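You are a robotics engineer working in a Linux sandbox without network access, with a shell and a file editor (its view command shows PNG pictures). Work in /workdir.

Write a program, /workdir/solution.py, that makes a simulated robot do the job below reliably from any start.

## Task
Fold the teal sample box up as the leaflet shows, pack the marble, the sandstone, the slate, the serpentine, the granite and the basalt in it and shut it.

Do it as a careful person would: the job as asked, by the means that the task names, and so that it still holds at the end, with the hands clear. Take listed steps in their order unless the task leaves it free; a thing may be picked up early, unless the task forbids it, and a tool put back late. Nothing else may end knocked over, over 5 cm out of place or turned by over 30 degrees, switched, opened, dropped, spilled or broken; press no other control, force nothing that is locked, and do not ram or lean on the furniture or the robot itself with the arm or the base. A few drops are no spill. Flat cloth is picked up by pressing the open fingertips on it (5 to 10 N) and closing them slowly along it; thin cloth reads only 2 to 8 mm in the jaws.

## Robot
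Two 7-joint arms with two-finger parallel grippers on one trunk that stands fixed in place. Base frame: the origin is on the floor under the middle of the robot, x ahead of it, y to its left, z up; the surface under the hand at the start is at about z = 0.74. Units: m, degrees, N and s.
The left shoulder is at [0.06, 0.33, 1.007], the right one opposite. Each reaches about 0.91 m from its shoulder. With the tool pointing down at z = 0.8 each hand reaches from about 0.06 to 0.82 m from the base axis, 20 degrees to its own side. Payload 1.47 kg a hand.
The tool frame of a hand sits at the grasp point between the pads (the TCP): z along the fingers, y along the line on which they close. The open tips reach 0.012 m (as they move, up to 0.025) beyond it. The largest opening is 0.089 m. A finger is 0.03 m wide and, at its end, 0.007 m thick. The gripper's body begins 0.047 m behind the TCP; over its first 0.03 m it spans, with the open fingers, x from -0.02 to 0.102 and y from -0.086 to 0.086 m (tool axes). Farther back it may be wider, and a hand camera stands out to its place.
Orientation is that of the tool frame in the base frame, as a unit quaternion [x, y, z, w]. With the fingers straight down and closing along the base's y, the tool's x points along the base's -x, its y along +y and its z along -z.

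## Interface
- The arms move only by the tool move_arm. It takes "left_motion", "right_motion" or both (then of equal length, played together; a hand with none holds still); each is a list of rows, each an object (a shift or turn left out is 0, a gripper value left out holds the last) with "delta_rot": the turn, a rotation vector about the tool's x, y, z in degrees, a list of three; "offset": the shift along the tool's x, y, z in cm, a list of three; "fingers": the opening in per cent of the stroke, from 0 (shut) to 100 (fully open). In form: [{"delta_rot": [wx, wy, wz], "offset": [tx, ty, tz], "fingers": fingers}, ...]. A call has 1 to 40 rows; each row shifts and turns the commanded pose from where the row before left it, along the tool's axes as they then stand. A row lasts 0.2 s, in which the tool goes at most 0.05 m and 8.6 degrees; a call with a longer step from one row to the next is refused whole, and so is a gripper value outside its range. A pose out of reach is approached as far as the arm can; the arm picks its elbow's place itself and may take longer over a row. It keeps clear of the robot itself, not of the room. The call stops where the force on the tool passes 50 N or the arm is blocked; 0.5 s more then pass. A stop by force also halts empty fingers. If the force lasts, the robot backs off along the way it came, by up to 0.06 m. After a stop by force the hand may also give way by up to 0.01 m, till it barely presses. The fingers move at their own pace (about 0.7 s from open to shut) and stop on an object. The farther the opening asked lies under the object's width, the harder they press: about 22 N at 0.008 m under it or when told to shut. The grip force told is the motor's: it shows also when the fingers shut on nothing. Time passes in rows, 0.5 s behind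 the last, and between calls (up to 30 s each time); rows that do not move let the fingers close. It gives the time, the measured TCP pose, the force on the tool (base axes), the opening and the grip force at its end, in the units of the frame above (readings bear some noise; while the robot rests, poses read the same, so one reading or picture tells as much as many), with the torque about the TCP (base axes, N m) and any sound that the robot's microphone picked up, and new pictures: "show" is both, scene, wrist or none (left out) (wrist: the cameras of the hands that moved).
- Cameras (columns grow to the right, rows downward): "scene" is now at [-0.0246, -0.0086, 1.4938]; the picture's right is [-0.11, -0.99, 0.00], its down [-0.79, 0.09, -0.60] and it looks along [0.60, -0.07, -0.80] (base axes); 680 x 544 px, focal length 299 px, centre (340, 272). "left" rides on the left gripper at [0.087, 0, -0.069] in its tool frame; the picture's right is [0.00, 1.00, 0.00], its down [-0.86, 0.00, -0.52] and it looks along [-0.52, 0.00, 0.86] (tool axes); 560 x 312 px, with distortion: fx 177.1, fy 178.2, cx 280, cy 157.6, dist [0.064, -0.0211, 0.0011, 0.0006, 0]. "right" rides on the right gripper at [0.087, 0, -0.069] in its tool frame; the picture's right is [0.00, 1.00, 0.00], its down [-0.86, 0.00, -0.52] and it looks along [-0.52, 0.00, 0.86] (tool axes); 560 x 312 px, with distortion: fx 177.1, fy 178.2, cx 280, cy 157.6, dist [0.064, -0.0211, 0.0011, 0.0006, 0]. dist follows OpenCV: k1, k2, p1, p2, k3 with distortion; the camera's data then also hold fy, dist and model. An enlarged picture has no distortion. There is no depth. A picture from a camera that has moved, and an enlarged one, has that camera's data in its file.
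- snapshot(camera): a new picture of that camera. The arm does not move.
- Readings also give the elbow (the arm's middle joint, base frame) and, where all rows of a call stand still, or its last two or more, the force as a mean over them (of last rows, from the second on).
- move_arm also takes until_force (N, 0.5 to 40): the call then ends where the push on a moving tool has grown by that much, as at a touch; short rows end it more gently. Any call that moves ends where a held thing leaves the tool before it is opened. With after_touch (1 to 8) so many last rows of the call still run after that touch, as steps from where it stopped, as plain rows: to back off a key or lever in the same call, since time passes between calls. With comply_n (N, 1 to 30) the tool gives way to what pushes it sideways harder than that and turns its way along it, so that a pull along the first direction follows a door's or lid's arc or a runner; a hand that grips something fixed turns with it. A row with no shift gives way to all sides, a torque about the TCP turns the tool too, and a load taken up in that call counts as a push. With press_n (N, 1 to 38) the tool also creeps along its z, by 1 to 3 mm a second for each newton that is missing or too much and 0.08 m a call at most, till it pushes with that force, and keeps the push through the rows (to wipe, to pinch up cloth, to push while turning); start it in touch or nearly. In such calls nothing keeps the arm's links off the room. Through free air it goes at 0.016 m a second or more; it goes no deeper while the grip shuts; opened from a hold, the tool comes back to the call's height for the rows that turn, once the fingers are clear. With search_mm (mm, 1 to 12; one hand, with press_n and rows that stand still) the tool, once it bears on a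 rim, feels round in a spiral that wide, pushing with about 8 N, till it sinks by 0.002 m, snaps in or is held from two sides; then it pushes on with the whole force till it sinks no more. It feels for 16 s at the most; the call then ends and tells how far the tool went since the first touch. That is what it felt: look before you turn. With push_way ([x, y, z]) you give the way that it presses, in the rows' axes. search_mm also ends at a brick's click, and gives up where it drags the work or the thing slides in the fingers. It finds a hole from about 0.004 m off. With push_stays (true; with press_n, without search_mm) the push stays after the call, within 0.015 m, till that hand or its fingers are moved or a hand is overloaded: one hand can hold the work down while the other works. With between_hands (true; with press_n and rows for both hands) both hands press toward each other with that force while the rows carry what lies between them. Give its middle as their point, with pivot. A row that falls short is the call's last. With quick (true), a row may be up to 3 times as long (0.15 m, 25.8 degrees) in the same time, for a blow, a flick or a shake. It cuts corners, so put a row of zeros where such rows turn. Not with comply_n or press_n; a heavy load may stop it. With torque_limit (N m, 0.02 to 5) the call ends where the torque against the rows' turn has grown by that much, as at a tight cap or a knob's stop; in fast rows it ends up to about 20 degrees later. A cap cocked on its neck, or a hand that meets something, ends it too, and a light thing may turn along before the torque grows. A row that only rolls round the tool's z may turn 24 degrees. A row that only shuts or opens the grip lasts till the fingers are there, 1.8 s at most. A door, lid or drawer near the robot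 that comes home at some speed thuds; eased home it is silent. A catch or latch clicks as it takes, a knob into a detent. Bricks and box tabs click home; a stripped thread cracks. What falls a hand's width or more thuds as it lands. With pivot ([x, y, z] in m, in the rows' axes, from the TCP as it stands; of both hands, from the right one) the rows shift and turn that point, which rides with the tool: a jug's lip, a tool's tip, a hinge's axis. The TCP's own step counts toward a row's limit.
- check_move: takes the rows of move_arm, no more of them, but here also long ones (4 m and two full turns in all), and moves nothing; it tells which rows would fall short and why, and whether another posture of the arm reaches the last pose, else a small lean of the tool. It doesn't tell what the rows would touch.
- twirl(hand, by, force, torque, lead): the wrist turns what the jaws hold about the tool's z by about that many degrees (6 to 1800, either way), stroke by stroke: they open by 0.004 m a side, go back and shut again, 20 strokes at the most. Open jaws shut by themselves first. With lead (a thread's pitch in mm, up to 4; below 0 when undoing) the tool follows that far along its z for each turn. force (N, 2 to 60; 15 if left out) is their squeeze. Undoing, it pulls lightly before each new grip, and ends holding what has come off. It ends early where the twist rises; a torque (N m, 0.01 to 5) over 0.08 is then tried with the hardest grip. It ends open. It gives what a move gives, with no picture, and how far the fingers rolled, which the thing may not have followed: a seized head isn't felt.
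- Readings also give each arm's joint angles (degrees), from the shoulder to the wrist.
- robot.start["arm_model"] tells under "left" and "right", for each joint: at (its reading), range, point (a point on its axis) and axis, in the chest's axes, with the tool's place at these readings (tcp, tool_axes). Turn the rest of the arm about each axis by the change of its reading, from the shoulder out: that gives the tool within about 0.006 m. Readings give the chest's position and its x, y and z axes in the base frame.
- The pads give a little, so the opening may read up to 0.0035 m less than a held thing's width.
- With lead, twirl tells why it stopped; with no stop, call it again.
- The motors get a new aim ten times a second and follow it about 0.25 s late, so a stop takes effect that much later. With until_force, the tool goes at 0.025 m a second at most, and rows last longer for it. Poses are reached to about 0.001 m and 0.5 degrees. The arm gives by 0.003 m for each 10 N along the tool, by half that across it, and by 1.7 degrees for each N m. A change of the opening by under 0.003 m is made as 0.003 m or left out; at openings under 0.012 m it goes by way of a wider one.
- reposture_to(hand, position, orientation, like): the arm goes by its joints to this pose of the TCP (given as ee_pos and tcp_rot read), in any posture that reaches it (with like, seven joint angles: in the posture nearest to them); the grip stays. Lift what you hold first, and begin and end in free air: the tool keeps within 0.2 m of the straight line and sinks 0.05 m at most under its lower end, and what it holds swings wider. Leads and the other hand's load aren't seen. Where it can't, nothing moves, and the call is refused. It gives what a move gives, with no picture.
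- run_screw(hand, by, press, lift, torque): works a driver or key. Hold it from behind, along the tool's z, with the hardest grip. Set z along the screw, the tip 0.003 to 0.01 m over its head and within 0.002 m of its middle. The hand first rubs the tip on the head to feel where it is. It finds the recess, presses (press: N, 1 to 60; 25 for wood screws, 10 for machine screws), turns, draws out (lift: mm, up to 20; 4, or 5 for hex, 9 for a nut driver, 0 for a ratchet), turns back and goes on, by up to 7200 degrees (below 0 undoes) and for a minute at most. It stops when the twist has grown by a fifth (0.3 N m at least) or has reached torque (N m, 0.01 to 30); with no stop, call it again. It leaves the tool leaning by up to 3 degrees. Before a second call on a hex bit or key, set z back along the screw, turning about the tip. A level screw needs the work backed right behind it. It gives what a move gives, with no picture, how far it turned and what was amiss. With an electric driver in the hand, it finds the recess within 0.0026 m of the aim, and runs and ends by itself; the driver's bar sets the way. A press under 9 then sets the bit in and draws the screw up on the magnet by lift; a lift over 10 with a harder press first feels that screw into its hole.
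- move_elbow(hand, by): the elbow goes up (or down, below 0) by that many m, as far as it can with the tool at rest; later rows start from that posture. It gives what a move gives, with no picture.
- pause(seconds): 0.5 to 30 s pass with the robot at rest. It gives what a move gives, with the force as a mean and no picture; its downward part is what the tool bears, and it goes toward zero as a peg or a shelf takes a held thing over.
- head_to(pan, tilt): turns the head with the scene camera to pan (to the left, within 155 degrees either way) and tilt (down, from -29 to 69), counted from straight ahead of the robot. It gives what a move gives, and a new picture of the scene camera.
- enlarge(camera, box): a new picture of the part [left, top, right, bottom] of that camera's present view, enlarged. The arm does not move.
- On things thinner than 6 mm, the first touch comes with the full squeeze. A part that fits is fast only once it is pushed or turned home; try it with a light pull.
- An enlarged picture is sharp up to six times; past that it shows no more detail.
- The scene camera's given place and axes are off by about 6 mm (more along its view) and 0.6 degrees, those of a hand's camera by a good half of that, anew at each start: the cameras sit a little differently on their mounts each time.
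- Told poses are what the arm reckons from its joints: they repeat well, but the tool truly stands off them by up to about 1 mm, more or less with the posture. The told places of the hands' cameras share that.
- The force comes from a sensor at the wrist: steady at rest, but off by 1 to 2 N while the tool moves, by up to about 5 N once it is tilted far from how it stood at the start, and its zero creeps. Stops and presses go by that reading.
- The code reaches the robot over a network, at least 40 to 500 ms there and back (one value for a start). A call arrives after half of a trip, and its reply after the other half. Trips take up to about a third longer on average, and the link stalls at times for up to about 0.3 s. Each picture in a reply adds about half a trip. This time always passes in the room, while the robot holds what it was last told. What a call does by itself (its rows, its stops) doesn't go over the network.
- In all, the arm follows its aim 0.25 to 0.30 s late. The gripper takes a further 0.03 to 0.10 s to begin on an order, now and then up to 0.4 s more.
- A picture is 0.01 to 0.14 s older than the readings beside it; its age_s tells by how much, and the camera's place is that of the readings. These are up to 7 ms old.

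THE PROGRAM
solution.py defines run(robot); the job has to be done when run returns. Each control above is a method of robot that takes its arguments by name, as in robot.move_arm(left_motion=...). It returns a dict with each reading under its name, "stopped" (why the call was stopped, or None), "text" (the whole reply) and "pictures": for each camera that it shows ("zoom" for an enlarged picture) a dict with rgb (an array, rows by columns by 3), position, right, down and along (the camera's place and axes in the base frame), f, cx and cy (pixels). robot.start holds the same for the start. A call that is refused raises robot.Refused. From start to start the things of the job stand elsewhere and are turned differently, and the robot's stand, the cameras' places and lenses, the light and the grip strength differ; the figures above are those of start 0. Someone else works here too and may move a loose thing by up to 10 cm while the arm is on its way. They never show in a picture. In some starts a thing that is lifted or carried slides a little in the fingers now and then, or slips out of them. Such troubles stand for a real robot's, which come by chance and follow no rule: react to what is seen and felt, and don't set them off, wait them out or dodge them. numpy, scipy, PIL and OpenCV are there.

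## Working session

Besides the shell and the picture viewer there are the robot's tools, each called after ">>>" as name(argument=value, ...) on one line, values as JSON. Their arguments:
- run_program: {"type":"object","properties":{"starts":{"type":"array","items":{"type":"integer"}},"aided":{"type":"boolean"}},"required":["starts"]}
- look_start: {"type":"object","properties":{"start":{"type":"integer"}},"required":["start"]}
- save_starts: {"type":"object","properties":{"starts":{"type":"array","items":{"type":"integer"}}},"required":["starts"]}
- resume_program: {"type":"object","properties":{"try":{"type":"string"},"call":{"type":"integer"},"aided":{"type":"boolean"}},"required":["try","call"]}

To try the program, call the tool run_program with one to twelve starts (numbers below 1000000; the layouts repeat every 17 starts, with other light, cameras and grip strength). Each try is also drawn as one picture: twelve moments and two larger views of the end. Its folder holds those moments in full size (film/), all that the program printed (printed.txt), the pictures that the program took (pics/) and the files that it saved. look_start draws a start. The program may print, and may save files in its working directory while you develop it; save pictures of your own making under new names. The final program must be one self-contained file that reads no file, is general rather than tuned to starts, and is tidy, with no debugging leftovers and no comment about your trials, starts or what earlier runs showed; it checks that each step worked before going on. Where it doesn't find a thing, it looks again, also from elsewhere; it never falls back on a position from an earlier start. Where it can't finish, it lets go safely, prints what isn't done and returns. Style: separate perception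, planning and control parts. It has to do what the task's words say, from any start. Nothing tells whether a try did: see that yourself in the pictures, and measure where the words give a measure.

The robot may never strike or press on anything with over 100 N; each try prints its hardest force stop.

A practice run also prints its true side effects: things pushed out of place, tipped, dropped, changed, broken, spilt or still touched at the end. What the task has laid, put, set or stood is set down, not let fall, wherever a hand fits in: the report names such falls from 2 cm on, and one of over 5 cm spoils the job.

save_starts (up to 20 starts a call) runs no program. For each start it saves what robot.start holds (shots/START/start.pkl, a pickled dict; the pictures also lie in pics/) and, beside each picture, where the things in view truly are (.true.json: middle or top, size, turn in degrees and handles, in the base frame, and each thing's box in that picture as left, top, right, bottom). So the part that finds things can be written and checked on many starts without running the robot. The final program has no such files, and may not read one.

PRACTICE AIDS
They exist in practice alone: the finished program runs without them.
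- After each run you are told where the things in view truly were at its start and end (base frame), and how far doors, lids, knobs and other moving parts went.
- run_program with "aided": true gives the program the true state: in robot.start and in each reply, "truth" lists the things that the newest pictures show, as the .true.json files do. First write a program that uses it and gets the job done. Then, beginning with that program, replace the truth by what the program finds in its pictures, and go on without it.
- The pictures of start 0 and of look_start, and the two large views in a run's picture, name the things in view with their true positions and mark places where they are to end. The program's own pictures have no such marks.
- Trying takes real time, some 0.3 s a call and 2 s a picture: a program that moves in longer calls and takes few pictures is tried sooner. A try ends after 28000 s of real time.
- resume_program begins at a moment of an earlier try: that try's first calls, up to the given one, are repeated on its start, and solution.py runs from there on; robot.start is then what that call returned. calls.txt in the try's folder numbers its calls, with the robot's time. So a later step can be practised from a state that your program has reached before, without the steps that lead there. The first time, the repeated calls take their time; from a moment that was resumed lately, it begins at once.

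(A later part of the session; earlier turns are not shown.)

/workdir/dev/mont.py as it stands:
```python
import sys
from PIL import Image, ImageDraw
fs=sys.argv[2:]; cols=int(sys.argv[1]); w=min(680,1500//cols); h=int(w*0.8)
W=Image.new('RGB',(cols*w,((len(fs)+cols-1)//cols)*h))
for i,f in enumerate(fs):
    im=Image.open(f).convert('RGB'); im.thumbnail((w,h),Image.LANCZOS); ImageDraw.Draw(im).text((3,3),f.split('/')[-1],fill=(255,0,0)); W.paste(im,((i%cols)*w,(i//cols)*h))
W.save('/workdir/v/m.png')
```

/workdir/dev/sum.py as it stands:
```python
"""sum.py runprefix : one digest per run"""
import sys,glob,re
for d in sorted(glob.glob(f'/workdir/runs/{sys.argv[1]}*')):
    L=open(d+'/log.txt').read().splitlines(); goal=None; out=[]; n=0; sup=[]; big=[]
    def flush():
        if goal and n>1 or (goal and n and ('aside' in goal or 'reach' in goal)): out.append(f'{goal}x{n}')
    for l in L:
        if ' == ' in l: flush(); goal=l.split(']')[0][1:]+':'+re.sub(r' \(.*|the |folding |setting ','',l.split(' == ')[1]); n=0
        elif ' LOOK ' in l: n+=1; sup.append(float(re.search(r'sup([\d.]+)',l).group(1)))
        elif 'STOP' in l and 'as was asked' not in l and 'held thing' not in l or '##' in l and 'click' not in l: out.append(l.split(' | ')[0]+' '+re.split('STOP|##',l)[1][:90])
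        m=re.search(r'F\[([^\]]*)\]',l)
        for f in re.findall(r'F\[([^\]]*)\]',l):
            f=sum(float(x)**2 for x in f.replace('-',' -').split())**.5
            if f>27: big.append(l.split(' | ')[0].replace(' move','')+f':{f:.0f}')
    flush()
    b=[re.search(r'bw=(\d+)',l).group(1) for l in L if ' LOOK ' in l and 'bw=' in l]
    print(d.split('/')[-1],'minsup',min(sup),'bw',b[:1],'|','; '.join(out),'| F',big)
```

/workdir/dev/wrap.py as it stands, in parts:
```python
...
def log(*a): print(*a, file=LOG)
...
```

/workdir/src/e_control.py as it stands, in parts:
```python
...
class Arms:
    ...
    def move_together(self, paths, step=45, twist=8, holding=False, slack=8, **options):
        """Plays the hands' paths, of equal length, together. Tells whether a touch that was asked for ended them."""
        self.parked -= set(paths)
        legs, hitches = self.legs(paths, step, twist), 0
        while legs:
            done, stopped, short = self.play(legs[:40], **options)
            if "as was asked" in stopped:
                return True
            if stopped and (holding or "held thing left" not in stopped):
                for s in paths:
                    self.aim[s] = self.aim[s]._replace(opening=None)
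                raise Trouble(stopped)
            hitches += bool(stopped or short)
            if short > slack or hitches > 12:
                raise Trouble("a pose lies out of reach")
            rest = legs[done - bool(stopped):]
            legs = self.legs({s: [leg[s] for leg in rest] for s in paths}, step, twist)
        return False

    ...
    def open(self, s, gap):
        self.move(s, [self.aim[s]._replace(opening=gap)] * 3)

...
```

>>> run_program(starts=[17,2,3,5,7,9,10,11,13,14,15,16], aided=true)

```text
start 17: the program ran to its end; ended at 852 s after 417 calls; force stops 0; side effects: none; picture: runs/056_start17/film.png
truly, at the start (base frame, m): teal sample box middle [0.529, -0.088, 0.741], turned -84.0 degrees; marble middle [0.521, 0.16, 0.75], turned -40.0 degrees; teal sample box inside top [0.531, -0.088, 0.743], turned -84.0 degrees; sandstone middle [0.584, -0.371, 0.75], turned -15.0 degrees; slate middle [0.697, -0.277, 0.75], turned 101.0 degrees; serpentine middle [0.545, 0.295, 0.75], turned 49.0 degrees; granite middle [0.441, 0.14, 0.75], turned 69.0 degrees; basalt middle [0.435, -0.288, 0.75], turned -105.0 degrees; teal sample box left front ear middle [0.422, 0.038, 0.741], turned to -0.0 degrees (shut 90.0, open 0.0); teal sample box left side middle [0.514, 0.048, 0.741], turned to 0.0 degrees (shut 90.0, open 0.0); teal sample box left back ear middle [0.605, 0.059, 0.741], turned to 0.0 degrees (shut 90.0, open 0.0); teal sample box right front ear middle [0.453, -0.234, 0.741], turned to -0.0 degrees (shut 90.0, open 0.0); teal sample box wall top middle [0.409, -0.102, 0.741], turned to -0.0 degrees (shut 90.0, open 0.0); teal sample box inner wall middle [0.381, -0.105, 0.741], turned to -0.0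 degrees (shut 90.0, open 0.0); teal sample box front wall middle [0.438, -0.098, 0.741], turned to -0.0 degrees (shut 90.0, open 0.0); teal sample box right side middle [0.545, -0.224, 0.741], turned to 0.0 degrees (shut 90.0, open 0.0)
truly, at the end (base frame, m): teal sample box inside top [0.478, -0.032, 0.743], turned -90.0 degrees; teal sample box right lid wing middle [0.478, -0.139, 0.775], turned to 87.9 degrees (shut 90.0, open 0.0); teal sample box right side middle [0.476, -0.143, 0.767], turned to 89.5 degrees (shut 90.0, open 0.0)
truly, parts that move: teal sample box left front ear turns from 90 (shut) to 0 (open) degrees: -0 at the start, -27.9 to 159.5 on the way, 89.6 at the end; teal sample box left side turns from 90 (shut) to 0 (open) degrees: 0 at the start, 0 to 146.8 on the way, 89.3 at the end; teal sample box left back ear turns from 90 (shut) to 0 (open) degrees: 0 at the start, -27.9 to 161.6 on the way, 90.7 at the end; teal sample box right front ear turns from 90 (shut) to 0 (open) degrees: -0 at the start, -28 to 160.6 on the way, 89.6 at the end; teal sample box wall top turns from 90 (shut) to 0 (open) degrees: -0 at the start, -0 to 96.7 on the way, 87.3 at the end; teal sample box inner wall turns from 90 (shut) to 0 (open) degrees: -0 at the start, -0 to 108.4 on the way, 91.9 at the end; teal sample box front wall turns from 90 (shut) to 0 (open) degrees: -0 at the start, -0 to 91.1 on the way, 89.4 at the end; teal sample box right side turns from 90 (shut) to 0 (open) degrees: 0 at the start, 0 to 146.9 on the way, 89.5 at the end
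DONE [417] LOOK (475.4,-31.6,741.6,0.3) sup0.75 err[-0.6  0.4] 0.3 tilt0 fw=88 wt=84 iw=93 bw=90 lid=88 tf=89 ls=91 lfe=90 lbe=93 lw=70 rs=91/90 rfe=91/90 rbe=92 rw=87

start 2: the program ran to its end; ended at 621 s after 390 calls; force stops 0; side effects: none; picture: runs/056_start2/film.png
truly, at the start (base frame, m): teal sample box middle [0.507, 0.028, 0.741], turned -85.0 degrees; marble middle [0.475, 0.372, 0.75], turned -152.0 degrees; teal sample box inside top [0.508, 0.028, 0.743], turned -85.0 degrees; sandstone middle [0.598, -0.197, 0.75], turned 48.0 degrees; slate middle [0.421, -0.238, 0.75], turned -178.0 degrees; serpentine middle [0.575, 0.303, 0.75], turned -68.0 degrees; granite middle [0.406, 0.227, 0.75], turned -142.0 degrees; basalt middle [0.37, -0.324, 0.75], turned 112.0 degrees; teal sample box left side middle [0.494, 0.165, 0.741], turned to 0.0 degrees (shut 90.0, open 0.0); teal sample box right front ear middle [0.427, -0.117, 0.741], turned to -0.0 degrees (shut 90.0, open 0.0); teal sample box left back ear middle [0.585, 0.173, 0.741], turned to 0.0 degrees (shut 90.0, open 0.0); teal sample box left front ear middle [0.402, 0.156, 0.741], turned to -0.0 degrees (shut 90.0, open 0.0); teal sample box right side middle [0.52, -0.109, 0.741], turned to 0.0 degrees (shut 90.0, open 0.0); teal sample box front wall middle [0.415, 0.019, 0.741], turned to -0.0 degrees (shut 90.0, open 0.0); teal sample box left lid wing middle [0.676, 0.17, 0.741], turned to 0.0 degrees (shut 90.0, open 0.0); teal sample box wall top middle [0.386, 0.017, 0.741], turned to -0.0 degrees (shut 90.0, open 0.0)
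truly, at the end (base frame, m): teal sample box middle [0.441, 0.02, 0.741], turned -84.0 degrees; marble middle [0.475, 0.372, 0.75], turned -152.0 degrees; teal sample box inside top [0.443, 0.02, 0.743], turned -84.0 degrees; sandstone middle [0.598, -0.197, 0.75], turned 48.0 degrees; slate middle [0.421, -0.238, 0.75], turned -178.0 degrees; serpentine middle [0.575, 0.303, 0.75], turned -68.0 degrees; granite middle [0.406, 0.227, 0.75], turned -142.0 degrees; basalt middle [0.37, -0.324, 0.75], turned 112.0 degrees; teal sample box left side middle [0.429, 0.131, 0.767], turned to 89.6 degrees (shut 90.0, open 0.0); teal sample box left lid wing middle [0.585, 0.162, 0.813], turned to 0.9 degrees (shut 90.0, open 0.0); teal sample box left front ear middle [0.37, 0.095, 0.767], turned to 89.6 degrees (shut 90.0, open 0.0)
truly, parts that move: teal sample box left side turns from 90 (shut) to 0 (open) degrees: 0 at the start, 0 to 146.9 on the way, 89.6 at the end; teal sample box right front ear turns from 90 (shut) to 0 (open) degrees: -0 at the start, -28 to 163.7 on the way, 89.6 at the end; teal sample box left back ear turns from 90 (shut) to 0 (open) degrees: 0 at the start, -28.1 to 158.8 on the way, 89.6 at the end; teal sample box left front ear turns from 90 (shut) to 0 (open) degrees: -0 at the start, -28.1 to 160.6 on the way, 89.6 at the end; teal sample box right side turns from 90 (shut) to 0 (open) degrees: 0 at the start, 0 to 146.9 on the way, 90.1 at the end; teal sample box front wall turns from 90 (shut) to 0 (open) degrees: -0 at the start, -16.5 to 90.9 on the way, 89.4 at the end; teal sample box left lid wing turns from 90 (shut) to 0 (open) degrees: 0 at the start, 0 to 0.9 on the way, 0.9 at the end; teal sample box wall top turns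 from 90 (shut) to 0 (open) degrees: -0 at the start, -0 to 97.9 on the way, 88.4 at the end
While packing the marble: it is not to be seen
While packing the marble: it is not to be seen
While packing the marble: it is not to be seen
While packing the marble: it is not to be seen
While packing the marble: it is not to be seen
While packing the marble: it is not to be seen
Not done: packing the marble (6 tries failed). Not packed: marble, sandstone, slate, serpentine, granite, basalt. The box is not shut.

start 3: the program ran to its end; ended at 28 s after 17 calls; force stops 0; side effects: none; picture: runs/056_start3/film.png
truly, at the start (base frame, m): teal sample box middle [0.55, -0.016, 0.741], turned -80.0 degrees; marble middle [0.542, 0.211, 0.75], turned 50.0 degrees; teal sample box inside top [0.551, -0.016, 0.743], turned -80.0 degrees; sandstone middle [0.568, -0.279, 0.75], turned 89.0 degrees; slate middle [0.466, -0.367, 0.75], turned 45.0 degrees; serpentine middle [0.596, 0.357, 0.75], turned -20.0 degrees; granite middle [0.694, 0.213, 0.75], turned 170.0 degrees; basalt middle [0.576, -0.384, 0.75], turned -92.0 degrees; teal sample box right front ear middle [0.483, -0.167, 0.741], turned to -0.0 degrees (shut 90.0, open 0.0); teal sample box left front ear middle [0.434, 0.102, 0.741], turned to -0.0 degrees (shut 90.0, open 0.0); teal sample box right side middle [0.574, -0.151, 0.741], turned to 0.0 degrees (shut 90.0, open 0.0); teal sample box left side middle [0.525, 0.119, 0.741], turned to 0.0 degrees (shut 90.0, open 0.0); teal sample box front wall middle [0.459, -0.032, 0.741], turned to -0.0 degrees (shut 90.0, open 0.0); teal sample box right back ear middle [0.664, -0.135, 0.741], turned to 0.0 degrees (shut 90.0, open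 0.0); teal sample box wall top middle [0.43, -0.038, 0.741], turned to -0.0 degrees (shut 90.0, open 0.0); teal sample box left back ear middle [0.615, 0.135, 0.741], turned to 0.0 degrees (shut 90.0, open 0.0)
truly, at the end (base frame, m): teal sample box middle [0.55, -0.016, 0.741], turned -80.0 degrees; marble middle [0.542, 0.211, 0.75], turned 50.0 degrees; teal sample box inside top [0.551, -0.016, 0.743], turned -80.0 degrees; sandstone middle [0.568, -0.279, 0.75], turned 89.0 degrees; slate middle [0.466, -0.367, 0.75], turned 45.0 degrees; serpentine middle [0.596, 0.357, 0.75], turned -20.0 degrees; granite middle [0.694, 0.213, 0.75], turned 170.0 degrees; basalt middle [0.576, -0.384, 0.75], turned -92.0 degrees; teal sample box right front ear middle [0.483, -0.167, 0.741], turned to -0.0 degrees (shut 90.0, open 0.0)
truly, parts that move: teal sample box right front ear turns from 90 (shut) to 0 (open) degrees: -0 at the start, -0 to -0 on the way, -0 at the end; teal sample box left front ear turns from 90 (shut) to 0 (open) degrees: -0 at the start, -0 to -0 on the way, -0 at the end; teal sample box right side turns from 90 (shut) to 0 (open) degrees: 0 at the start, 0 to 0 on the way, 0 at the end; teal sample box left side turns from 90 (shut) to 0 (open) degrees: 0 at the start, 0 to 0 on the way, 0 at the end; teal sample box front wall turns from 90 (shut) to 0 (open) degrees: -0 at the start, -0 to -0 on the way, -0 at the end; teal sample box right back ear turns from 90 (shut) to 0 (open) degrees: 0 at the start, 0 to 0 on the way, 0 at the end; teal sample box wall top turns from 90 (shut) to 0 (open) degrees: -0 at the start, -0 to -0 on the way, -0 at the end; teal sample box left back ear turns from 90 (shut) to 0 (open) degrees: 0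 at the start, 0 to 0 on the way, 0 at the end
Not done: finding the box and the stones (the flat box is not to be seen). Not packed: marble, sandstone, slate, serpentine, granite, basalt. The box is not shut.

start 5: the program ran to its end; ended at 806 s after 417 calls; force stops 0; side effects: none; picture: runs/056_start5/film.png
truly, at the start (base frame, m): teal sample box middle [0.577, -0.031, 0.741], turned -85.0 degrees; marble middle [0.621, 0.371, 0.75], turned 104.0 degrees; teal sample box inside top [0.579, -0.031, 0.743], turned -85.0 degrees; sandstone middle [0.682, -0.272, 0.75], turned -116.0 degrees; slate middle [0.516, -0.277, 0.75], turned 147.0 degrees; serpentine middle [0.71, 0.227, 0.75], turned 115.0 degrees; granite middle [0.561, 0.187, 0.75], turned 156.0 degrees; basalt middle [0.548, -0.365, 0.75], turned -101.0 degrees; teal sample box left front ear middle [0.473, 0.098, 0.741], turned to -0.0 degrees (shut 90.0, open 0.0); teal sample box left side middle [0.565, 0.106, 0.741], turned to 0.0 degrees (shut 90.0, open 0.0); teal sample box right front ear middle [0.497, -0.175, 0.741], turned to -0.0 degrees (shut 90.0, open 0.0); teal sample box left back ear middle [0.656, 0.114, 0.741], turned to 0.0 degrees (shut 90.0, open 0.0); teal sample box inner wall middle [0.428, -0.044, 0.741], turned to -0.0 degrees (shut 90.0, open 0.0); teal sample box wall top middle [0.456, -0.041, 0.741], turned to -0.0 degrees (shut 90.0, open 0.0); teal sample box front wall middle [0.485, -0.039, 0.741], turned to -0.0 degrees (shut 90.0, open 0.0); teal sample box right side middle [0.589, -0.167, 0.741], turned to 0.0 degrees (shut 90.0, open 0.0)
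truly, at the end (base frame, m): teal sample box middle [0.501, -0.06, 0.741], turned -91.0 degrees; teal sample box inside top [0.503, -0.06, 0.743], turned -91.0 degrees; teal sample box right lid wing middle [0.503, -0.168, 0.774], turned to 88.0 degrees (shut 90.0, open 0.0); teal sample box right side middle [0.5, -0.171, 0.767], turned to 89.9 degrees (shut 90.0, open 0.0)
truly, parts that move: teal sample box left front ear turns from 90 (shut) to 0 (open) degrees: -0 at the start, -27.9 to 160.5 on the way, 89.6 at the end; teal sample box left side turns from 90 (shut) to 0 (open) degrees: 0 at the start, 0 to 146.7 on the way, 90.5 at the end; teal sample box right front ear turns from 90 (shut) to 0 (open) degrees: -0 at the start, -27.9 to 162.5 on the way, 89.6 at the end; teal sample box left back ear turns from 90 (shut) to 0 (open) degrees: 0 at the start, -27.9 to 161.7 on the way, 91.2 at the end; teal sample box inner wall turns from 90 (shut) to 0 (open) degrees: -0 at the start, -0 to 109 on the way, 91.7 at the end; teal sample box wall top turns from 90 (shut) to 0 (open) degrees: -0 at the start, -0 to 96.4 on the way, 87.5 at the end; teal sample box front wall turns from 90 (shut) to 0 (open) degrees: -0 at the start, -0 to 91.1 on the way, 89.4 at the end; teal sample box right side turns from 90 (shut) to 0 (open) degrees: 0 at the start, 0 to 146.3 on the way, 89.9 at the end
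DONE [417] LOOK (501.9,-60.1,740.7,-0.6) sup0.78 err[ 0.9 -0.1] 0.4 tilt0 fw=88 wt=84 iw=93 bw=89 lid=90 tf=89 ls=93 lfe=91 lbe=93 lw=88 rs=90 rfe=92/90 rbe=92 rw=64/88

start 7: the program ran to its end; ended at 600 s after 278 calls; force stops 0; side effects: none; picture: runs/056_start7/film.png
truly, at the start (base frame, m): teal sample box middle [0.479, -0.009, 0.741], turned -67.0 degrees; marble middle [0.395, 0.29, 0.75], turned 121.0 degrees; teal sample box inside top [0.48, -0.008, 0.743], turned -67.0 degrees; sandstone middle [0.756, -0.144, 0.75], turned 30.0 degrees; slate middle [0.439, -0.364, 0.75], turned -16.0 degrees; serpentine middle [0.472, 0.42, 0.75], turned -9.0 degrees; granite middle [0.593, 0.247, 0.75], turned 106.0 degrees; basalt middle [0.572, -0.196, 0.75], turned -111.0 degrees; teal sample box left side middle [0.426, 0.118, 0.741], turned to 0.0 degrees (shut 90.0, open 0.0); teal sample box left back ear middle [0.511, 0.153, 0.741], turned to 0.0 degrees (shut 90.0, open 0.0); teal sample box left front ear middle [0.34, 0.082, 0.741], turned to -0.0 degrees (shut 90.0, open 0.0); teal sample box left lid wing middle [0.598, 0.177, 0.741], turned to 0.0 degrees (shut 90.0, open 0.0); teal sample box inner wall middle [0.341, -0.067, 0.741], turned to -0.0 degrees (shut 90.0, open 0.0); teal sample box wall top middle [0.367, -0.056, 0.741], turned to -0.0 degrees (shut 90.0, open 0.0); teal sample box front wall middle [0.393, -0.045, 0.741], turned to -0.0 degrees (shut 90.0, open 0.0); teal sample box right front ear middle [0.446, -0.171, 0.741], turned to -0.0 degrees (shut 90.0, open 0.0)
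truly, at the end (base frame, m): teal sample box middle [0.486, -0.009, 0.741], turned -68.0 degrees; marble middle [0.487, 0.057, 0.753], turned 113.0 degrees; teal sample box inside top [0.487, -0.008, 0.743], turned -68.0 degrees; sandstone middle [0.756, -0.144, 0.75], turned 30.0 degrees; slate middle [0.439, -0.364, 0.75], turned -16.0 degrees; serpentine middle [0.472, 0.42, 0.75], turned -9.0 degrees; granite middle [0.593, 0.247, 0.75], turned 106.0 degrees; basalt middle [0.572, -0.196, 0.75], turned -111.0 degrees; teal sample box left lid wing middle [0.583, 0.167, 0.814], turned to 0.3 degrees (shut 90.0, open 0.0)
truly, parts that move: teal sample box left side turns from 90 (shut) to 0 (open) degrees: 0 at the start, 0 to 146.3 on the way, 89.9 at the end; teal sample box left back ear turns from 90 (shut) to 0 (open) degrees: 0 at the start, -27.9 to 160.3 on the way, 90.8 at the end; teal sample box left front ear turns from 90 (shut) to 0 (open) degrees: -0 at the start, -27.9 to 160.5 on the way, 89.6 at the end; teal sample box left lid wing turns from 90 (shut) to 0 (open) degrees: 0 at the start, 0 to 0.3 on the way, 0.3 at the end; teal sample box inner wall turns from 90 (shut) to 0 (open) degrees: -0 at the start, -0 to 110.1 on the way, 91.9 at the end; teal sample box wall top turns from 90 (shut) to 0 (open) degrees: -0 at the start, -0 to 96.8 on the way, 87.3 at the end; teal sample box front wall turns from 90 (shut) to 0 (open) degrees: -0 at the start, -0 to 91.1 on the way, 89.4 at the end; teal sample box right front ear turns from 90 (shut) to 0 (open) degrees: -0 at the start, -27.9 to 161.4 on the way, 89.6 at the end
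While packing the sandstone: a pose lies out of reach
While packing the sandstone: a pose lies out of reach
While packing the sandstone: a pose lies out of reach
While packing the sandstone: a pose lies out of reach
While packing the sandstone: a pose lies out of reach
While packing the sandstone: a pose lies out of reach
Not done: packing the sandstone (6 tries failed). Not packed: sandstone, slate, serpentine, granite, basalt. The box is not shut.

start 9: the program ran to its end; ended at 895 s after 434 calls; force stops 0; side effects: none; picture: runs/056_start9/film.png
truly, at the start (base frame, m): teal sample box middle [0.499, 0.032, 0.741], turned -104.0 degrees; marble middle [0.37, 0.291, 0.75], turned -81.0 degrees; teal sample box inside top [0.501, 0.032, 0.743], turned -104.0 degrees; sandstone middle [0.476, -0.199, 0.75], turned 94.0 degrees; slate middle [0.595, -0.201, 0.75], turned 82.0 degrees; serpentine middle [0.593, 0.255, 0.75], turned -96.0 degrees; granite middle [0.565, 0.345, 0.75], turned -150.0 degrees; basalt middle [0.721, -0.237, 0.75], turned -150.0 degrees; teal sample box left front ear middle [0.443, 0.188, 0.741], turned to -0.0 degrees (shut 90.0, open 0.0); teal sample box left side middle [0.533, 0.165, 0.741], turned to 0.0 degrees (shut 90.0, open 0.0); teal sample box right back ear middle [0.555, -0.123, 0.741], turned to 0.0 degrees (shut 90.0, open 0.0); teal sample box right side middle [0.466, -0.101, 0.741], turned to 0.0 degrees (shut 90.0, open 0.0); teal sample box left back ear middle [0.622, 0.142, 0.741], turned to 0.0 degrees (shut 90.0, open 0.0); teal sample box right lid wing middle [0.645, -0.135, 0.741], turned to 0.0 degrees (shut 90.0, open 0.0); teal sample box front wall middle [0.41, 0.055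, 0.741], turned to -0.0 degrees (shut 90.0, open 0.0); teal sample box wall top middle [0.382, 0.062, 0.741], turned to -0.0 degrees (shut 90.0, open 0.0)
truly, at the end (base frame, m): teal sample box middle [0.474, -0.031, 0.741], turned -90.0 degrees; teal sample box inside top [0.476, -0.031, 0.743], turned -90.0 degrees; teal sample box right lid wing middle [0.477, -0.138, 0.775], turned to 88.0 degrees (shut 90.0, open 0.0); teal sample box right side middle [0.474, -0.142, 0.767], turned to 90.1 degrees (shut 90.0, open 0.0)
truly, parts that move: teal sample box left front ear turns from 90 (shut) to 0 (open) degrees: -0 at the start, -27.9 to 162.7 on the way, 89.6 at the end; teal sample box left side turns from 90 (shut) to 0 (open) degrees: 0 at the start, 0 to 146.8 on the way, 90.2 at the end; teal sample box right back ear turns from 90 (shut) to 0 (open) degrees: 0 at the start, -32.4 to 161.6 on the way, 89.5 at the end; teal sample box right side turns from 90 (shut) to 0 (open) degrees: 0 at the start, 0 to 147.9 on the way, 90.1 at the end; teal sample box left back ear turns from 90 (shut) to 0 (open) degrees: 0 at the start, -27.9 to 160.6 on the way, 89.5 at the end; teal sample box right lid wing turns from 90 (shut) to 0 (open) degrees: 0 at the start, -0.1 to 107.9 on the way, 88 at the end; teal sample box front wall turns from 90 (shut) to 0 (open) degrees: -0 at the start, -0 to 90.9 on the way, 89.4 at the end; teal sample box wall top turns from 90 (shut) to 0 (open) degrees: -0 at the start, -0 to 98.2 on the way, 88.3 at the end
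DONE [434] LOOK (471.8,-30.9,740.3,-0.4) sup0.50 err[-2.2  0.1] -0.4 tilt0 fw=90 wt=84 iw=93 bw=85 lid=94 tf=89 ls=90 lfe=93 lbe=92 lw=94 rs=90 rfe=91/90 rbe=94 rw=89

start 10: the program ran to its end; ended at 946 s after 454 calls; force stops 0; side effects: none; picture: runs/056_start10/film.png
truly, at the start (base frame, m): teal sample box middle [0.573, -0.006, 0.741], turned -93.0 degrees; marble middle [0.453, 0.228, 0.75], turned 84.0 degrees; teal sample box inside top [0.575, -0.006, 0.743], turned -93.0 degrees; sandstone middle [0.628, -0.248, 0.75], turned -113.0 degrees; slate middle [0.462, -0.376, 0.75], turned -156.0 degrees; serpentine middle [0.696, 0.191, 0.75], turned 54.0 degrees; granite middle [0.621, 0.291, 0.75], turned -174.0 degrees; basalt middle [0.503, -0.243, 0.75], turned 60.0 degrees; teal sample box left front ear middle [0.487, 0.135, 0.741], turned to -0.0 degrees (shut 90.0, open 0.0); teal sample box right front ear middle [0.474, -0.138, 0.741], turned to -0.0 degrees (shut 90.0, open 0.0); teal sample box left side middle [0.579, 0.131, 0.741], turned to 0.0 degrees (shut 90.0, open 0.0); teal sample box right side middle [0.567, -0.143, 0.741], turned to 0.0 degrees (shut 90.0, open 0.0); teal sample box wall top middle [0.452, 0.0, 0.741], turned to -0.0 degrees (shut 90.0, open 0.0); teal sample box front wall middle [0.481, -0.001, 0.741], turned to -0.0 degrees (shut 90.0, open 0.0); teal sample box inner wall middle [0.424, 0.001, 0.741], turned to -0.0 degrees (shut 90.0, open 0.0); teal sample box left back ear middle [0.671, 0.127, 0.741], turned to 0.0 degrees (shut 90.0, open 0.0)
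truly, at the end (base frame, m): teal sample box inside top [0.47, -0.027, 0.743], turned -91.0 degrees; teal sample box right side middle [0.466, -0.139, 0.767], turned to 89.6 degrees (shut 90.0, open 0.0); teal sample box right lid wing middle [0.469, -0.135, 0.773], turned to 87.9 degrees (shut 90.0, open 0.0)
truly, parts that move: teal sample box left front ear turns from 90 (shut) to 0 (open) degrees: -0 at the start, -27.6 to 159.9 on the way, 89.6 at the end; teal sample box right front ear turns from 90 (shut) to 0 (open) degrees: -0 at the start, -27.9 to 163.6 on the way, 89.6 at the end; teal sample box left side turns from 90 (shut) to 0 (open) degrees: 0 at the start, 0 to 146.2 on the way, 89.9 at the end; teal sample box right side turns from 90 (shut) to 0 (open) degrees: 0 at the start, 0 to 146.8 on the way, 89.6 at the end; teal sample box wall top turns from 90 (shut) to 0 (open) degrees: -0 at the start, -0 to 97 on the way, 87.7 at the end; teal sample box front wall turns from 90 (shut) to 0 (open) degrees: -0 at the start, -16.5 to 91.1 on the way, 89.4 at the end; teal sample box inner wall turns from 90 (shut) to 0 (open) degrees: -0 at the start, -0 to 108.9 on the way, 91.5 at the end; teal sample box left back ear turns from 90 (shut) to 0 (open) degrees: 0 at the start, -27.5 to 160.9 on the way, 90.8 at the end
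DONE [454] LOOK (469.3,-28.4,739.2,-1.4) sup0.88 err[ 0.3 -1.4] -0.4 tilt0 fw=89 wt=84 iw=93 bw=90 lid=90 tf=89 ls=92 lfe=91 lbe=93 lw=94 rs=91 rfe=95/90 rbe=93 rw=88

start 11: the program ran to its end; ended at 1052 s after 439 calls; force stops 0; side effects: none; picture: runs/056_start11/film.png
truly, at the start (base frame, m): teal sample box middle [0.544, -0.064, 0.741], turned -119.0 degrees; marble middle [0.479, 0.24, 0.75], turned 34.0 degrees; teal sample box inside top [0.545, -0.065, 0.743], turned -119.0 degrees; sandstone middle [0.453, -0.313, 0.75], turned 160.0 degrees; slate middle [0.37, -0.245, 0.75], turned 158.0 degrees; serpentine middle [0.532, 0.163, 0.75], turned -85.0 degrees; granite middle [0.488, 0.344, 0.75], turned 25.0 degrees; basalt middle [0.579, -0.305, 0.75], turned 109.0 degrees; teal sample box left front ear middle [0.529, 0.101, 0.741], turned to -0.0 degrees (shut 90.0, open 0.0); teal sample box right lid wing middle [0.643, -0.262, 0.741], turned to 0.0 degrees (shut 90.0, open 0.0); teal sample box right back ear middle [0.558, -0.228, 0.741], turned to 0.0 degrees (shut 90.0, open 0.0); teal sample box inner wall middle [0.413, 0.008, 0.741], turned to -0.0 degrees (shut 90.0, open 0.0); teal sample box wall top middle [0.438, -0.006, 0.741], turned to -0.0 degrees (shut 90.0, open 0.0); teal sample box front wall middle [0.463, -0.02, 0.741], turned to -0.0 degrees (shut 90.0, open 0.0); teal sample box right side middle [0.478, -0.184, 0.741], turned to 0.0 degrees (shut 90.0, open 0.0); teal sample box left side middle [0.61, 0.056, 0.741], turned to 0.0 degrees (shut 90.0, open 0.0)
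truly, at the end (base frame, m): teal sample box inside top [0.464, -0.061, 0.743], turned -91.0 degrees; teal sample box right side middle [0.461, -0.173, 0.767], turned to 90.3 degrees (shut 90.0, open 0.0); teal sample box right lid wing middle [0.465, -0.169, 0.772], turned to 88.0 degrees (shut 90.0, open 0.0)
truly, parts that move: teal sample box left front ear turns from 90 (shut) to 0 (open) degrees: -0 at the start, -27.7 to 160.6 on the way, 89.6 at the end; teal sample box right lid wing turns from 90 (shut) to 0 (open) degrees: 0 at the start, -0.1 to 107.9 on the way, 88 at the end; teal sample box right back ear turns from 90 (shut) to 0 (open) degrees: 0 at the start, -54.5 to 160.2 on the way, 89.6 at the end; teal sample box inner wall turns from 90 (shut) to 0 (open) degrees: -0 at the start, -0 to 109 on the way, 91.1 at the end; teal sample box wall top turns from 90 (shut) to 0 (open) degrees: -0 at the start, -0 to 97.7 on the way, 88.1 at the end; teal sample box front wall turns from 90 (shut) to 0 (open) degrees: -0 at the start, -0 to 91 on the way, 89.4 at the end; teal sample box right side turns from 90 (shut) to 0 (open) degrees: 0 at the start, 0 to 153.5 on the way, 90.3 at the end; teal sample box left side turns from 90 (shut) to 0 (open) degrees: 0 at the start, 0 to 146.2 on the way, 90 at the end
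DONE [439] LOOK (460.7,-62.0,739.4,-0.7) sup0.49 err[-1.3 -1. ] 0.3 tilt0 fw=90 wt=84 iw=93 bw=86 lid=100 tf=89 ls=91 lfe=92 lbe=93 lw=88 rs=92 rfe=92/90 rbe=92/90 rw=67/88

start 13: the program ran to its end; ended at 535 s after 264 calls; force stops 0; side effects: none; picture: runs/056_start13/film.png
truly, at the start (base frame, m): teal sample box middle [0.515, 0.058, 0.741], turned -84.0 degrees; marble middle [0.424, 0.327, 0.75], turned -15.0 degrees; teal sample box inside top [0.517, 0.058, 0.743], turned -84.0 degrees; sandstone middle [0.824, -0.178, 0.75], turned 90.0 degrees; slate middle [0.532, -0.205, 0.75], turned 9.0 degrees; serpentine middle [0.628, 0.412, 0.75], turned 5.0 degrees; granite middle [0.547, 0.36, 0.75], turned 32.0 degrees; basalt middle [0.638, -0.15, 0.75], turned -177.0 degrees; teal sample box right front ear middle [0.436, -0.088, 0.741], turned to -0.0 degrees (shut 90.0, open 0.0); teal sample box right side middle [0.528, -0.079, 0.741], turned to 0.0 degrees (shut 90.0, open 0.0); teal sample box right back ear middle [0.62, -0.07, 0.741], turned to 0.0 degrees (shut 90.0, open 0.0); teal sample box front wall middle [0.423, 0.049, 0.741], turned to -0.0 degrees (shut 90.0, open 0.0); teal sample box wall top middle [0.394, 0.046, 0.741], turned to -0.0 degrees (shut 90.0, open 0.0); teal sample box inner wall middle [0.366, 0.043, 0.741], turned to -0.0 degrees (shut 90.0, open 0.0); teal sample box left front ear middle [0.41, 0.185, 0.741], turned to -0.0 degrees (shut 90.0, open 0.0); teal sample box back wall middle [0.607, 0.067, 0.741], turned to -0.0 degrees (shut 90.0, open 0.0)
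truly, at the end (base frame, m): teal sample box middle [0.458, 0.049, 0.741], turned -85.0 degrees; marble middle [0.424, 0.327, 0.75], turned -15.0 degrees; teal sample box inside top [0.46, 0.05, 0.743], turned -85.0 degrees; sandstone middle [0.824, -0.178, 0.75], turned 90.0 degrees; slate middle [0.532, -0.205, 0.75], turned 9.0 degrees; serpentine middle [0.628, 0.412, 0.75], turned 5.0 degrees; granite middle [0.547, 0.36, 0.75], turned 32.0 degrees; basalt middle [0.638, -0.15, 0.75], turned -177.0 degrees; teal sample box left side middle [0.449, 0.161, 0.767], turned to 89.9 degrees (shut 90.0, open 0.0); teal sample box left front ear middle [0.388, 0.126, 0.767], turned to 89.6 degrees (shut 90.0, open 0.0); teal sample box left back ear middle [0.513, 0.137, 0.767], turned to 92.4 degrees (shut 90.0, open 0.0)
truly, parts that move: teal sample box right front ear turns from 90 (shut) to 0 (open) degrees: -0 at the start, -27.9 to 164.9 on the way, 89.6 at the end; teal sample box right side turns from 90 (shut) to 0 (open) degrees: 0 at the start, 0 to 146.8 on the way, 90.1 at the end; teal sample box right back ear turns from 90 (shut) to 0 (open) degrees: 0 at the start, -27.9 to 160.7 on the way, 91.8 at the end; teal sample box front wall turns from 90 (shut) to 0 (open) degrees: -0 at the start, -16.7 to 91 on the way, 89.4 at the end; teal sample box wall top turns from 90 (shut) to 0 (open) degrees: -0 at the start, -0 to 97.9 on the way, 89 at the end; teal sample box inner wall turns from 90 (shut) to 0 (open) degrees: -0 at the start, -0 to 108.3 on the way, 90.2 at the end; teal sample box left front ear turns from 90 (shut) to 0 (open) degrees: -0 at the start, -29.6 to 160.7 on the way, 89.6 at the end; teal sample box back wall turns from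 90 (shut) to 0 (open) degrees: -0 at the start, -1.2 to 2.5 on the way, 0 at the end
While setting the sandstone aside: a pose lies out of reach
While setting the sandstone aside: a pose lies out of reach
While setting the sandstone aside: a pose lies out of reach
While setting the sandstone aside: a pose lies out of reach
Not done: setting the sandstone aside (4 tries failed). Not packed: marble, sandstone, slate, serpentine, granite, basalt. The box is not shut.

start 14: the program ran to its end; ended at 815 s after 417 calls; force stops 0; side effects: none; picture: runs/056_start14/film.png
truly, at the start (base frame, m): teal sample box middle [0.48, -0.045, 0.741], turned -81.0 degrees; marble middle [0.491, 0.333, 0.75], turned 82.0 degrees; teal sample box inside top [0.482, -0.045, 0.743], turned -81.0 degrees; sandstone middle [0.416, -0.307, 0.75], turned 111.0 degrees; slate middle [0.633, -0.259, 0.75], turned -29.0 degrees; serpentine middle [0.558, 0.216, 0.75], turned -15.0 degrees; granite middle [0.412, 0.203, 0.75], turned -13.0 degrees; basalt middle [0.333, -0.255, 0.75], turned 124.0 degrees; teal sample box left back ear middle [0.549, 0.105, 0.741], turned to 0.0 degrees (shut 90.0, open 0.0); teal sample box left side middle [0.459, 0.091, 0.741], turned to 0.0 degrees (shut 90.0, open 0.0); teal sample box right front ear middle [0.41, -0.195, 0.741], turned to -0.0 degrees (shut 90.0, open 0.0); teal sample box right side middle [0.502, -0.18, 0.741], turned to 0.0 degrees (shut 90.0, open 0.0); teal sample box left lid wing middle [0.641, 0.108, 0.741], turned to 0.0 degrees (shut 90.0, open 0.0); teal sample box left front ear middle [0.367, 0.076, 0.741], turned to -0.0 degrees (shut 90.0, open 0.0); teal sample box right back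 ear middle [0.592, -0.166, 0.741], turned to 0.0 degrees (shut 90.0, open 0.0); teal sample box front wall middle [0.389, -0.059, 0.741], turned to -0.0 degrees (shut 90.0, open 0.0)
truly, at the end (base frame, m): teal sample box middle [0.474, -0.031, 0.741], turned -90.0 degrees; teal sample box inside top [0.476, -0.031, 0.743], turned -90.0 degrees; teal sample box right side middle [0.475, -0.142, 0.767], turned to 89.8 degrees (shut 90.0, open 0.0); teal sample box right lid wing middle [0.478, -0.138, 0.774], turned to 87.9 degrees (shut 90.0, open 0.0)
truly, parts that move: teal sample box left back ear turns from 90 (shut) to 0 (open) degrees: 0 at the start, -43.6 to 160 on the way, 89.5 at the end; teal sample box left side turns from 90 (shut) to 0 (open) degrees: 0 at the start, 0 to 150.6 on the way, 90.1 at the end; teal sample box right front ear turns from 90 (shut) to 0 (open) degrees: -0 at the start, -29.5 to 161.3 on the way, 89.6 at the end; teal sample box right side turns from 90 (shut) to 0 (open) degrees: 0 at the start, 0 to 147.3 on the way, 89.8 at the end; teal sample box left lid wing turns from 90 (shut) to 0 (open) degrees: 0 at the start, 0 to 107.6 on the way, 88 at the end; teal sample box left front ear turns from 90 (shut) to 0 (open) degrees: -0 at the start, -43.6 to 162.7 on the way, 89.6 at the end; teal sample box right back ear turns from 90 (shut) to 0 (open) degrees: 0 at the start, -29.4 to 161.2 on the way, 89.5 at the end; teal sample box front wall turns from 90 (shut) to 0 (open) degrees: -0 at the start, -0 to 91.1 on the way, 89.4 at the end
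DONE [417] LOOK (475.9,-30.8,740.6,0.1) sup0.84 err[1.9 0.2] 0.1 tilt0 fw=89 wt=84 iw=93 bw=88 lid=91 tf=89 ls=91 lfe=91 lbe=92 lw=88 rs=91 rfe=91/90 rbe=93 rw=89

start 15: the program ran to its end; ended at 927 s after 464 calls; force stops 0; side effects: none; picture: runs/056_start15/film.png
truly, at the start (base frame, m): teal sample box middle [0.576, -0.007, 0.741], turned -116.0 degrees; marble middle [0.542, 0.341, 0.75], turned 28.0 degrees; teal sample box inside top [0.578, -0.008, 0.743], turned -116.0 degrees; sandstone middle [0.652, -0.303, 0.75], turned -174.0 degrees; slate middle [0.427, -0.223, 0.75], turned 45.0 degrees; serpentine middle [0.543, 0.263, 0.75], turned 18.0 degrees; granite middle [0.422, 0.408, 0.75], turned 118.0 degrees; basalt middle [0.542, -0.236, 0.75], turned 44.0 degrees; teal sample box right back ear middle [0.599, -0.17, 0.741], turned to 0.0 degrees (shut 90.0, open 0.0); teal sample box right side middle [0.516, -0.13, 0.741], turned to 0.0 degrees (shut 90.0, open 0.0); teal sample box right lid wing middle [0.685, -0.2, 0.741], turned to 0.0 degrees (shut 90.0, open 0.0); teal sample box right front ear middle [0.433, -0.09, 0.741], turned to -0.0 degrees (shut 90.0, open 0.0); teal sample box inner wall middle [0.442, 0.059, 0.741], turned to -0.0 degrees (shut 90.0, open 0.0); teal sample box left front ear middle [0.553, 0.157, 0.741], turned to -0.0 degrees (shut 90.0, open 0.0); teal sample box wall top middle [0.468, 0.046, 0.741], turned to -0.0 degrees (shut 90.0, open 0.0); teal sample box front wall middle [0.494, 0.034, 0.741], turned to -0.0 degrees (shut 90.0, open 0.0)
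truly, at the end (base frame, m): teal sample box inside top [0.473, -0.027, 0.743], turned -90.0 degrees; teal sample box right side middle [0.471, -0.139, 0.767], turned to 89.3 degrees (shut 90.0, open 0.0); teal sample box right lid wing middle [0.474, -0.135, 0.772], turned to 87.9 degrees (shut 90.0, open 0.0)
truly, parts that move: teal sample box right back ear turns from 90 (shut) to 0 (open) degrees: 0 at the start, -48.3 to 161.4 on the way, 89.6 at the end; teal sample box right side turns from 90 (shut) to 0 (open) degrees: 0 at the start, 0 to 151.8 on the way, 89.3 at the end; teal sample box right lid wing turns from 90 (shut) to 0 (open) degrees: 0 at the start, 0 to 107.6 on the way, 87.9 at the end; teal sample box right front ear turns from 90 (shut) to 0 (open) degrees: -0 at the start, -48.4 to 163.2 on the way, 89.6 at the end; teal sample box inner wall turns from 90 (shut) to 0 (open) degrees: -0 at the start, -0 to 107.9 on the way, 91.2 at the end; teal sample box left front ear turns from 90 (shut) to 0 (open) degrees: -0 at the start, -25.8 to 161.1 on the way, 89.6 at the end; teal sample box wall top turns from 90 (shut) to 0 (open) degrees: -0 at the start, -0 to 96.3 on the way, 87.9 at the end; teal sample box front wall turns from 90 (shut) to 0 (open) degrees: -0 at the start, -17 to 91.1 on the way, 89.4 at the end
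DONE [464] LOOK (472.1,-28.1,737.0,-0.1) sup0.82 err[ 0.1 -1.1] -0.1 tilt0 fw=89 wt=84 iw=93 bw=90 lid=93 tf=89 ls=91 lfe=91 lbe=92 lw=88 rs=91/89 rfe=93/90 rbe=93 rw=88

start 16: the program ran to its end; ended at 998 s after 440 calls; force stops 0; side effects: none; picture: runs/056_start16/film.png
truly, at the start (base frame, m): teal sample box middle [0.442, -0.01, 0.741], turned -90.0 degrees; marble middle [0.394, 0.269, 0.75], turned 0.0 degrees; teal sample box inside top [0.444, -0.01, 0.743], turned -90.0 degrees; sandstone middle [0.713, -0.221, 0.75], turned -168.0 degrees; slate middle [0.626, -0.343, 0.75], turned -116.0 degrees; serpentine middle [0.66, 0.198, 0.75], turned -76.0 degrees; granite middle [0.51, 0.231, 0.75], turned -142.0 degrees; basalt middle [0.519, -0.364, 0.75], turned -151.0 degrees; teal sample box left side middle [0.441, 0.127, 0.741], turned to 0.0 degrees (shut 90.0, open 0.0); teal sample box left front ear middle [0.349, 0.126, 0.741], turned to -0.0 degrees (shut 90.0, open 0.0); teal sample box left back ear middle [0.533, 0.127, 0.741], turned to 0.0 degrees (shut 90.0, open 0.0); teal sample box front wall middle [0.35, -0.011, 0.741], turned to -0.0 degrees (shut 90.0, open 0.0); teal sample box left lid wing middle [0.624, 0.117, 0.741], turned to 0.0 degrees (shut 90.0, open 0.0); teal sample box wall top middle [0.321, -0.011, 0.741], turned to -0.0 degrees (shut 90.0, open 0.0); teal sample box back wall middle [0.534, -0.01, 0.741], turned to -0.0 degrees (shut 90.0, open 0.0); teal sample box inner wall middle [0.292, -0.011, 0.741], turned to -0.0 degrees (shut 90.0, open 0.0)
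truly, at the end (base frame, m): teal sample box middle [0.465, -0.029, 0.741], turned -91.0 degrees; teal sample box inside top [0.467, -0.029, 0.743], turned -91.0 degrees; teal sample box right side middle [0.464, -0.14, 0.767], turned to 89.2 degrees (shut 90.0, open 0.0); teal sample box right lid wing middle [0.467, -0.136, 0.773], turned to 87.8 degrees (shut 90.0, open 0.0)
truly, parts that move: teal sample box left side turns from 90 (shut) to 0 (open) degrees: 0 at the start, 0 to 150 on the way, 89.6 at the end; teal sample box left front ear turns from 90 (shut) to 0 (open) degrees: -0 at the start, -41.4 to 163.5 on the way, 89.6 at the end; teal sample box left back ear turns from 90 (shut) to 0 (open) degrees: 0 at the start, -41.3 to 160.9 on the way, 89.5 at the end; teal sample box front wall turns from 90 (shut) to 0 (open) degrees: -0 at the start, -17.2 to 90.9 on the way, 89.4 at the end; teal sample box left lid wing turns from 90 (shut) to 0 (open) degrees: 0 at the start, 0 to 108 on the way, 87.9 at the end; teal sample box wall top turns from 90 (shut) to 0 (open) degrees: -0 at the start, -0 to 98.3 on the way, 88.6 at the end; teal sample box back wall turns from 90 (shut) to 0 (open) degrees: -0 at the start, -1.1 to 90.6 on the way, 88.4 at the end; teal sample box inner wall turns from 90 (shut) to 0 (open) degrees: -0 at the start, -0 to 108.6 on the way, 90.6 at the end
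DONE [440] LOOK (466.2,-29.7,739.2,-1.0) sup0.65 err[ 1.2 -0.7] 0.0 tilt0 fw=90 wt=84 iw=93 bw=88 lid=92 tf=89 ls=91 lfe=95 lbe=93 lw=88 rs=90 rfe=93/90 rbe=94 rw=67/88
```

```bash
cd /workdir && python3 dev/sum.py 056 && ls runs/056_start3/pics runs/056_start2/pics | head -40 && grep STONES runs/056_start2/log.txt | head -20
```

```text
056_start10 minsup 0.84 bw ['37'] | 96:right front earx2; 179:bringing back of box within reachx1; 300:packing serpentinex2 | F []
056_start11 minsup 0.71 bw ['38'] | 27:right sidex2; 181:bringing back of box within reachx1 | F []
056_start13 minsup 0.82 bw [] | 96:right front earx2; 179:bringing back of box within reachx1; [233] move approach  right hand out of reach, approached as far as the arm can: row 12 (row 12: the arm is str; [241] move approach  right hand out of reach, approached as far as the arm can: row 12 (row 12: the arm is str; [249] move approach  right hand out of reach, approached as far as the arm can: row 12 (row 12: the arm is str; [257] move approach  right hand out of reach, approached as far as the arm can: row 12 (row 12: the arm is str; 232:sandstone asidex4 | F []
056_start14 minsup 0.79 bw ['37'] | 160:bringing back of box within reachx1 | F ['[149] bear:28']Traceback (most recent call last):
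  File "/workdir/dev/sum.py", line 16, in <module>
    b=[re.search(r'bw=(\d+)',l).group(1) for l in L if ' LOOK ' in l and 'bw=' in l]
       ^^^^^^^^^^^^^^^^^^^^^^^^^^^^^^
AttributeError: 'NoneType' object has no attribute 'group'
```

```bash
cd /workdir && cat > dev/sum.py <<'E'
"""sum.py runprefix : one digest per run"""
import sys,glob,re
for d in sorted(glob.glob(f'/workdir/runs/{sys.argv[1]}*')):
    L=open(d+'/log.txt').read().splitlines(); goal=None; out=[]; n=0; sup=[1]; big=[]
    def flush():
        if goal and n>1 or (goal and n and ('aside' in goal)): out.append(f'{goal}x{n}')
    for l in L:
        if ' == ' in l: flush(); goal=l.split(']')[0][1:]+':'+re.sub(r' \(.*|the |folding |setting ','',l.split(' == ')[1]); n=0
        elif ' LOOK ' in l: n+=1; sup.append(float(re.search(r'sup([\d.]+)',l).group(1)))
        elif 'STOP' in l and 'as was asked' not in l and 'held thing' not in l or '##' in l and 'click' not in l: out.append(l.split(' | ')[0]+' '+re.split('STOP|##',l)[1][:40])
        for f in re.findall(r'F\[([^\]]*)\]',l):
            f=sum(float(x)**2 for x in f.replace('-',' -').split())**.5
            if f>30: big.append(l.split(' | ')[0].replace(' move','')+f':{f:.0f}')
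    flush()
    print(d.split('/')[-1],'minsup',min(sup),'|','; '.join(out[:12]),'|',*big[:8])
E
python3 dev/sum.py 056; ls runs/056_start3/pics; grep STONES runs/056_start2/log.txt | cut -c1-200| head -4
```

```text
056_start10 minsup 0.84 | 96:right front earx2; 300:packing serpentinex2 |
056_start11 minsup 0.71 | 27:right sidex2 |
056_start13 minsup 0.82 | 96:right front earx2; [233] move approach  right hand out of reach, approached as ; [241] move approach  right hand out of reach, approached as ; [249] move approach  right hand out of reach, approached as ; [257] move approach  right hand out of reach, approached as ; 232:sandstone asidex4 |
056_start14 minsup 0.79 |  |
056_start15 minsup 0.83 | 27:right sidex2; 121:right front earx2 |
056_start16 minsup 0.72 | 77:left front earx2 |
056_start17 minsup 0.8 |  |
056_start2 minsup 0.85 | 124:right front earx2; 330:packing marblex6 |
056_start3 minsup 1 |  |
056_start5 minsup 0.79 |  |
056_start7 minsup 0.87 | [231] move approach  right hand out of reach, approached as ; [239] move approach  right hand out of reach, approached as ; [247] move approach  right hand out of reach, approached as ; [255] move approach  right hand out of reach, approached as ; [263] move approach  right hand out of reach, approached as ; [271] move approach  right hand out of reach, approached as ; 230:packing sandstonex6 |
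056_start9 minsup 0.78 | 213:slate asidex1 |
000_left.json
000_left.png
000_right.json
000_right.png
000_scene.json
000_scene.png
004_scene.json
004_scene.png
005_zoom.json
005_zoom.png
006_zoom.json
006_zoom.png
007_scene.json
007_scene.png
008_scene.json
008_scene.png
009_zoom.json
009_zoom.png
010_zoom.json
010_zoom.png
011_scene.json
011_scene.png
012_scene.json
012_scene.png
013_zoom.json
013_zoom.png
014_zoom.json
014_zoom.png
015_scene.json
015_scene.png
016_scene.json
016_scene.png
017_zoom.json
017_zoom.png
018_zoom.json
018_zoom.png
[34] STONES sand[ 0.3 -0.3]-1 slat[ 0.7 -1. ]-1 serp[-1.  1.]-1 gran[-0.7  1.3]0 basa[ 1.3 -0.7]-1
[66] STONES sand[ 0.3 -0.3]-1 slat[ 0.7 -1. ]-1 serp[-1.  1.]-1 gran[-0.3  1.3]0 basa[ 1.3 -0.7]-1
[98] STONES sand[ 0.3 -0.3]-1 slat[ 0.7 -1. ]-1 serp[-1.  1.]-1 gran[-0.7  1.3]0 basa[ 1.3 -0.7]-1
[124] STONES sand[ 0.3 -0.3]-1 slat[ 0.7 -1. ]-1 serp[-1.  1.]-1 gran[-0.7  1.3]0 basa[ 1.3 -0.7]-1
```

```bash
cd /workdir && python3 dev/mont.py 2 runs/056_start3/pics/004_scene.png runs/056_start3/pics/005_zoom.png runs/056_start2/pics/004_scene.png $(ls runs/056_start2/pics/*_zoom.png | sed -n 4p)
```

```text
(no output)
```

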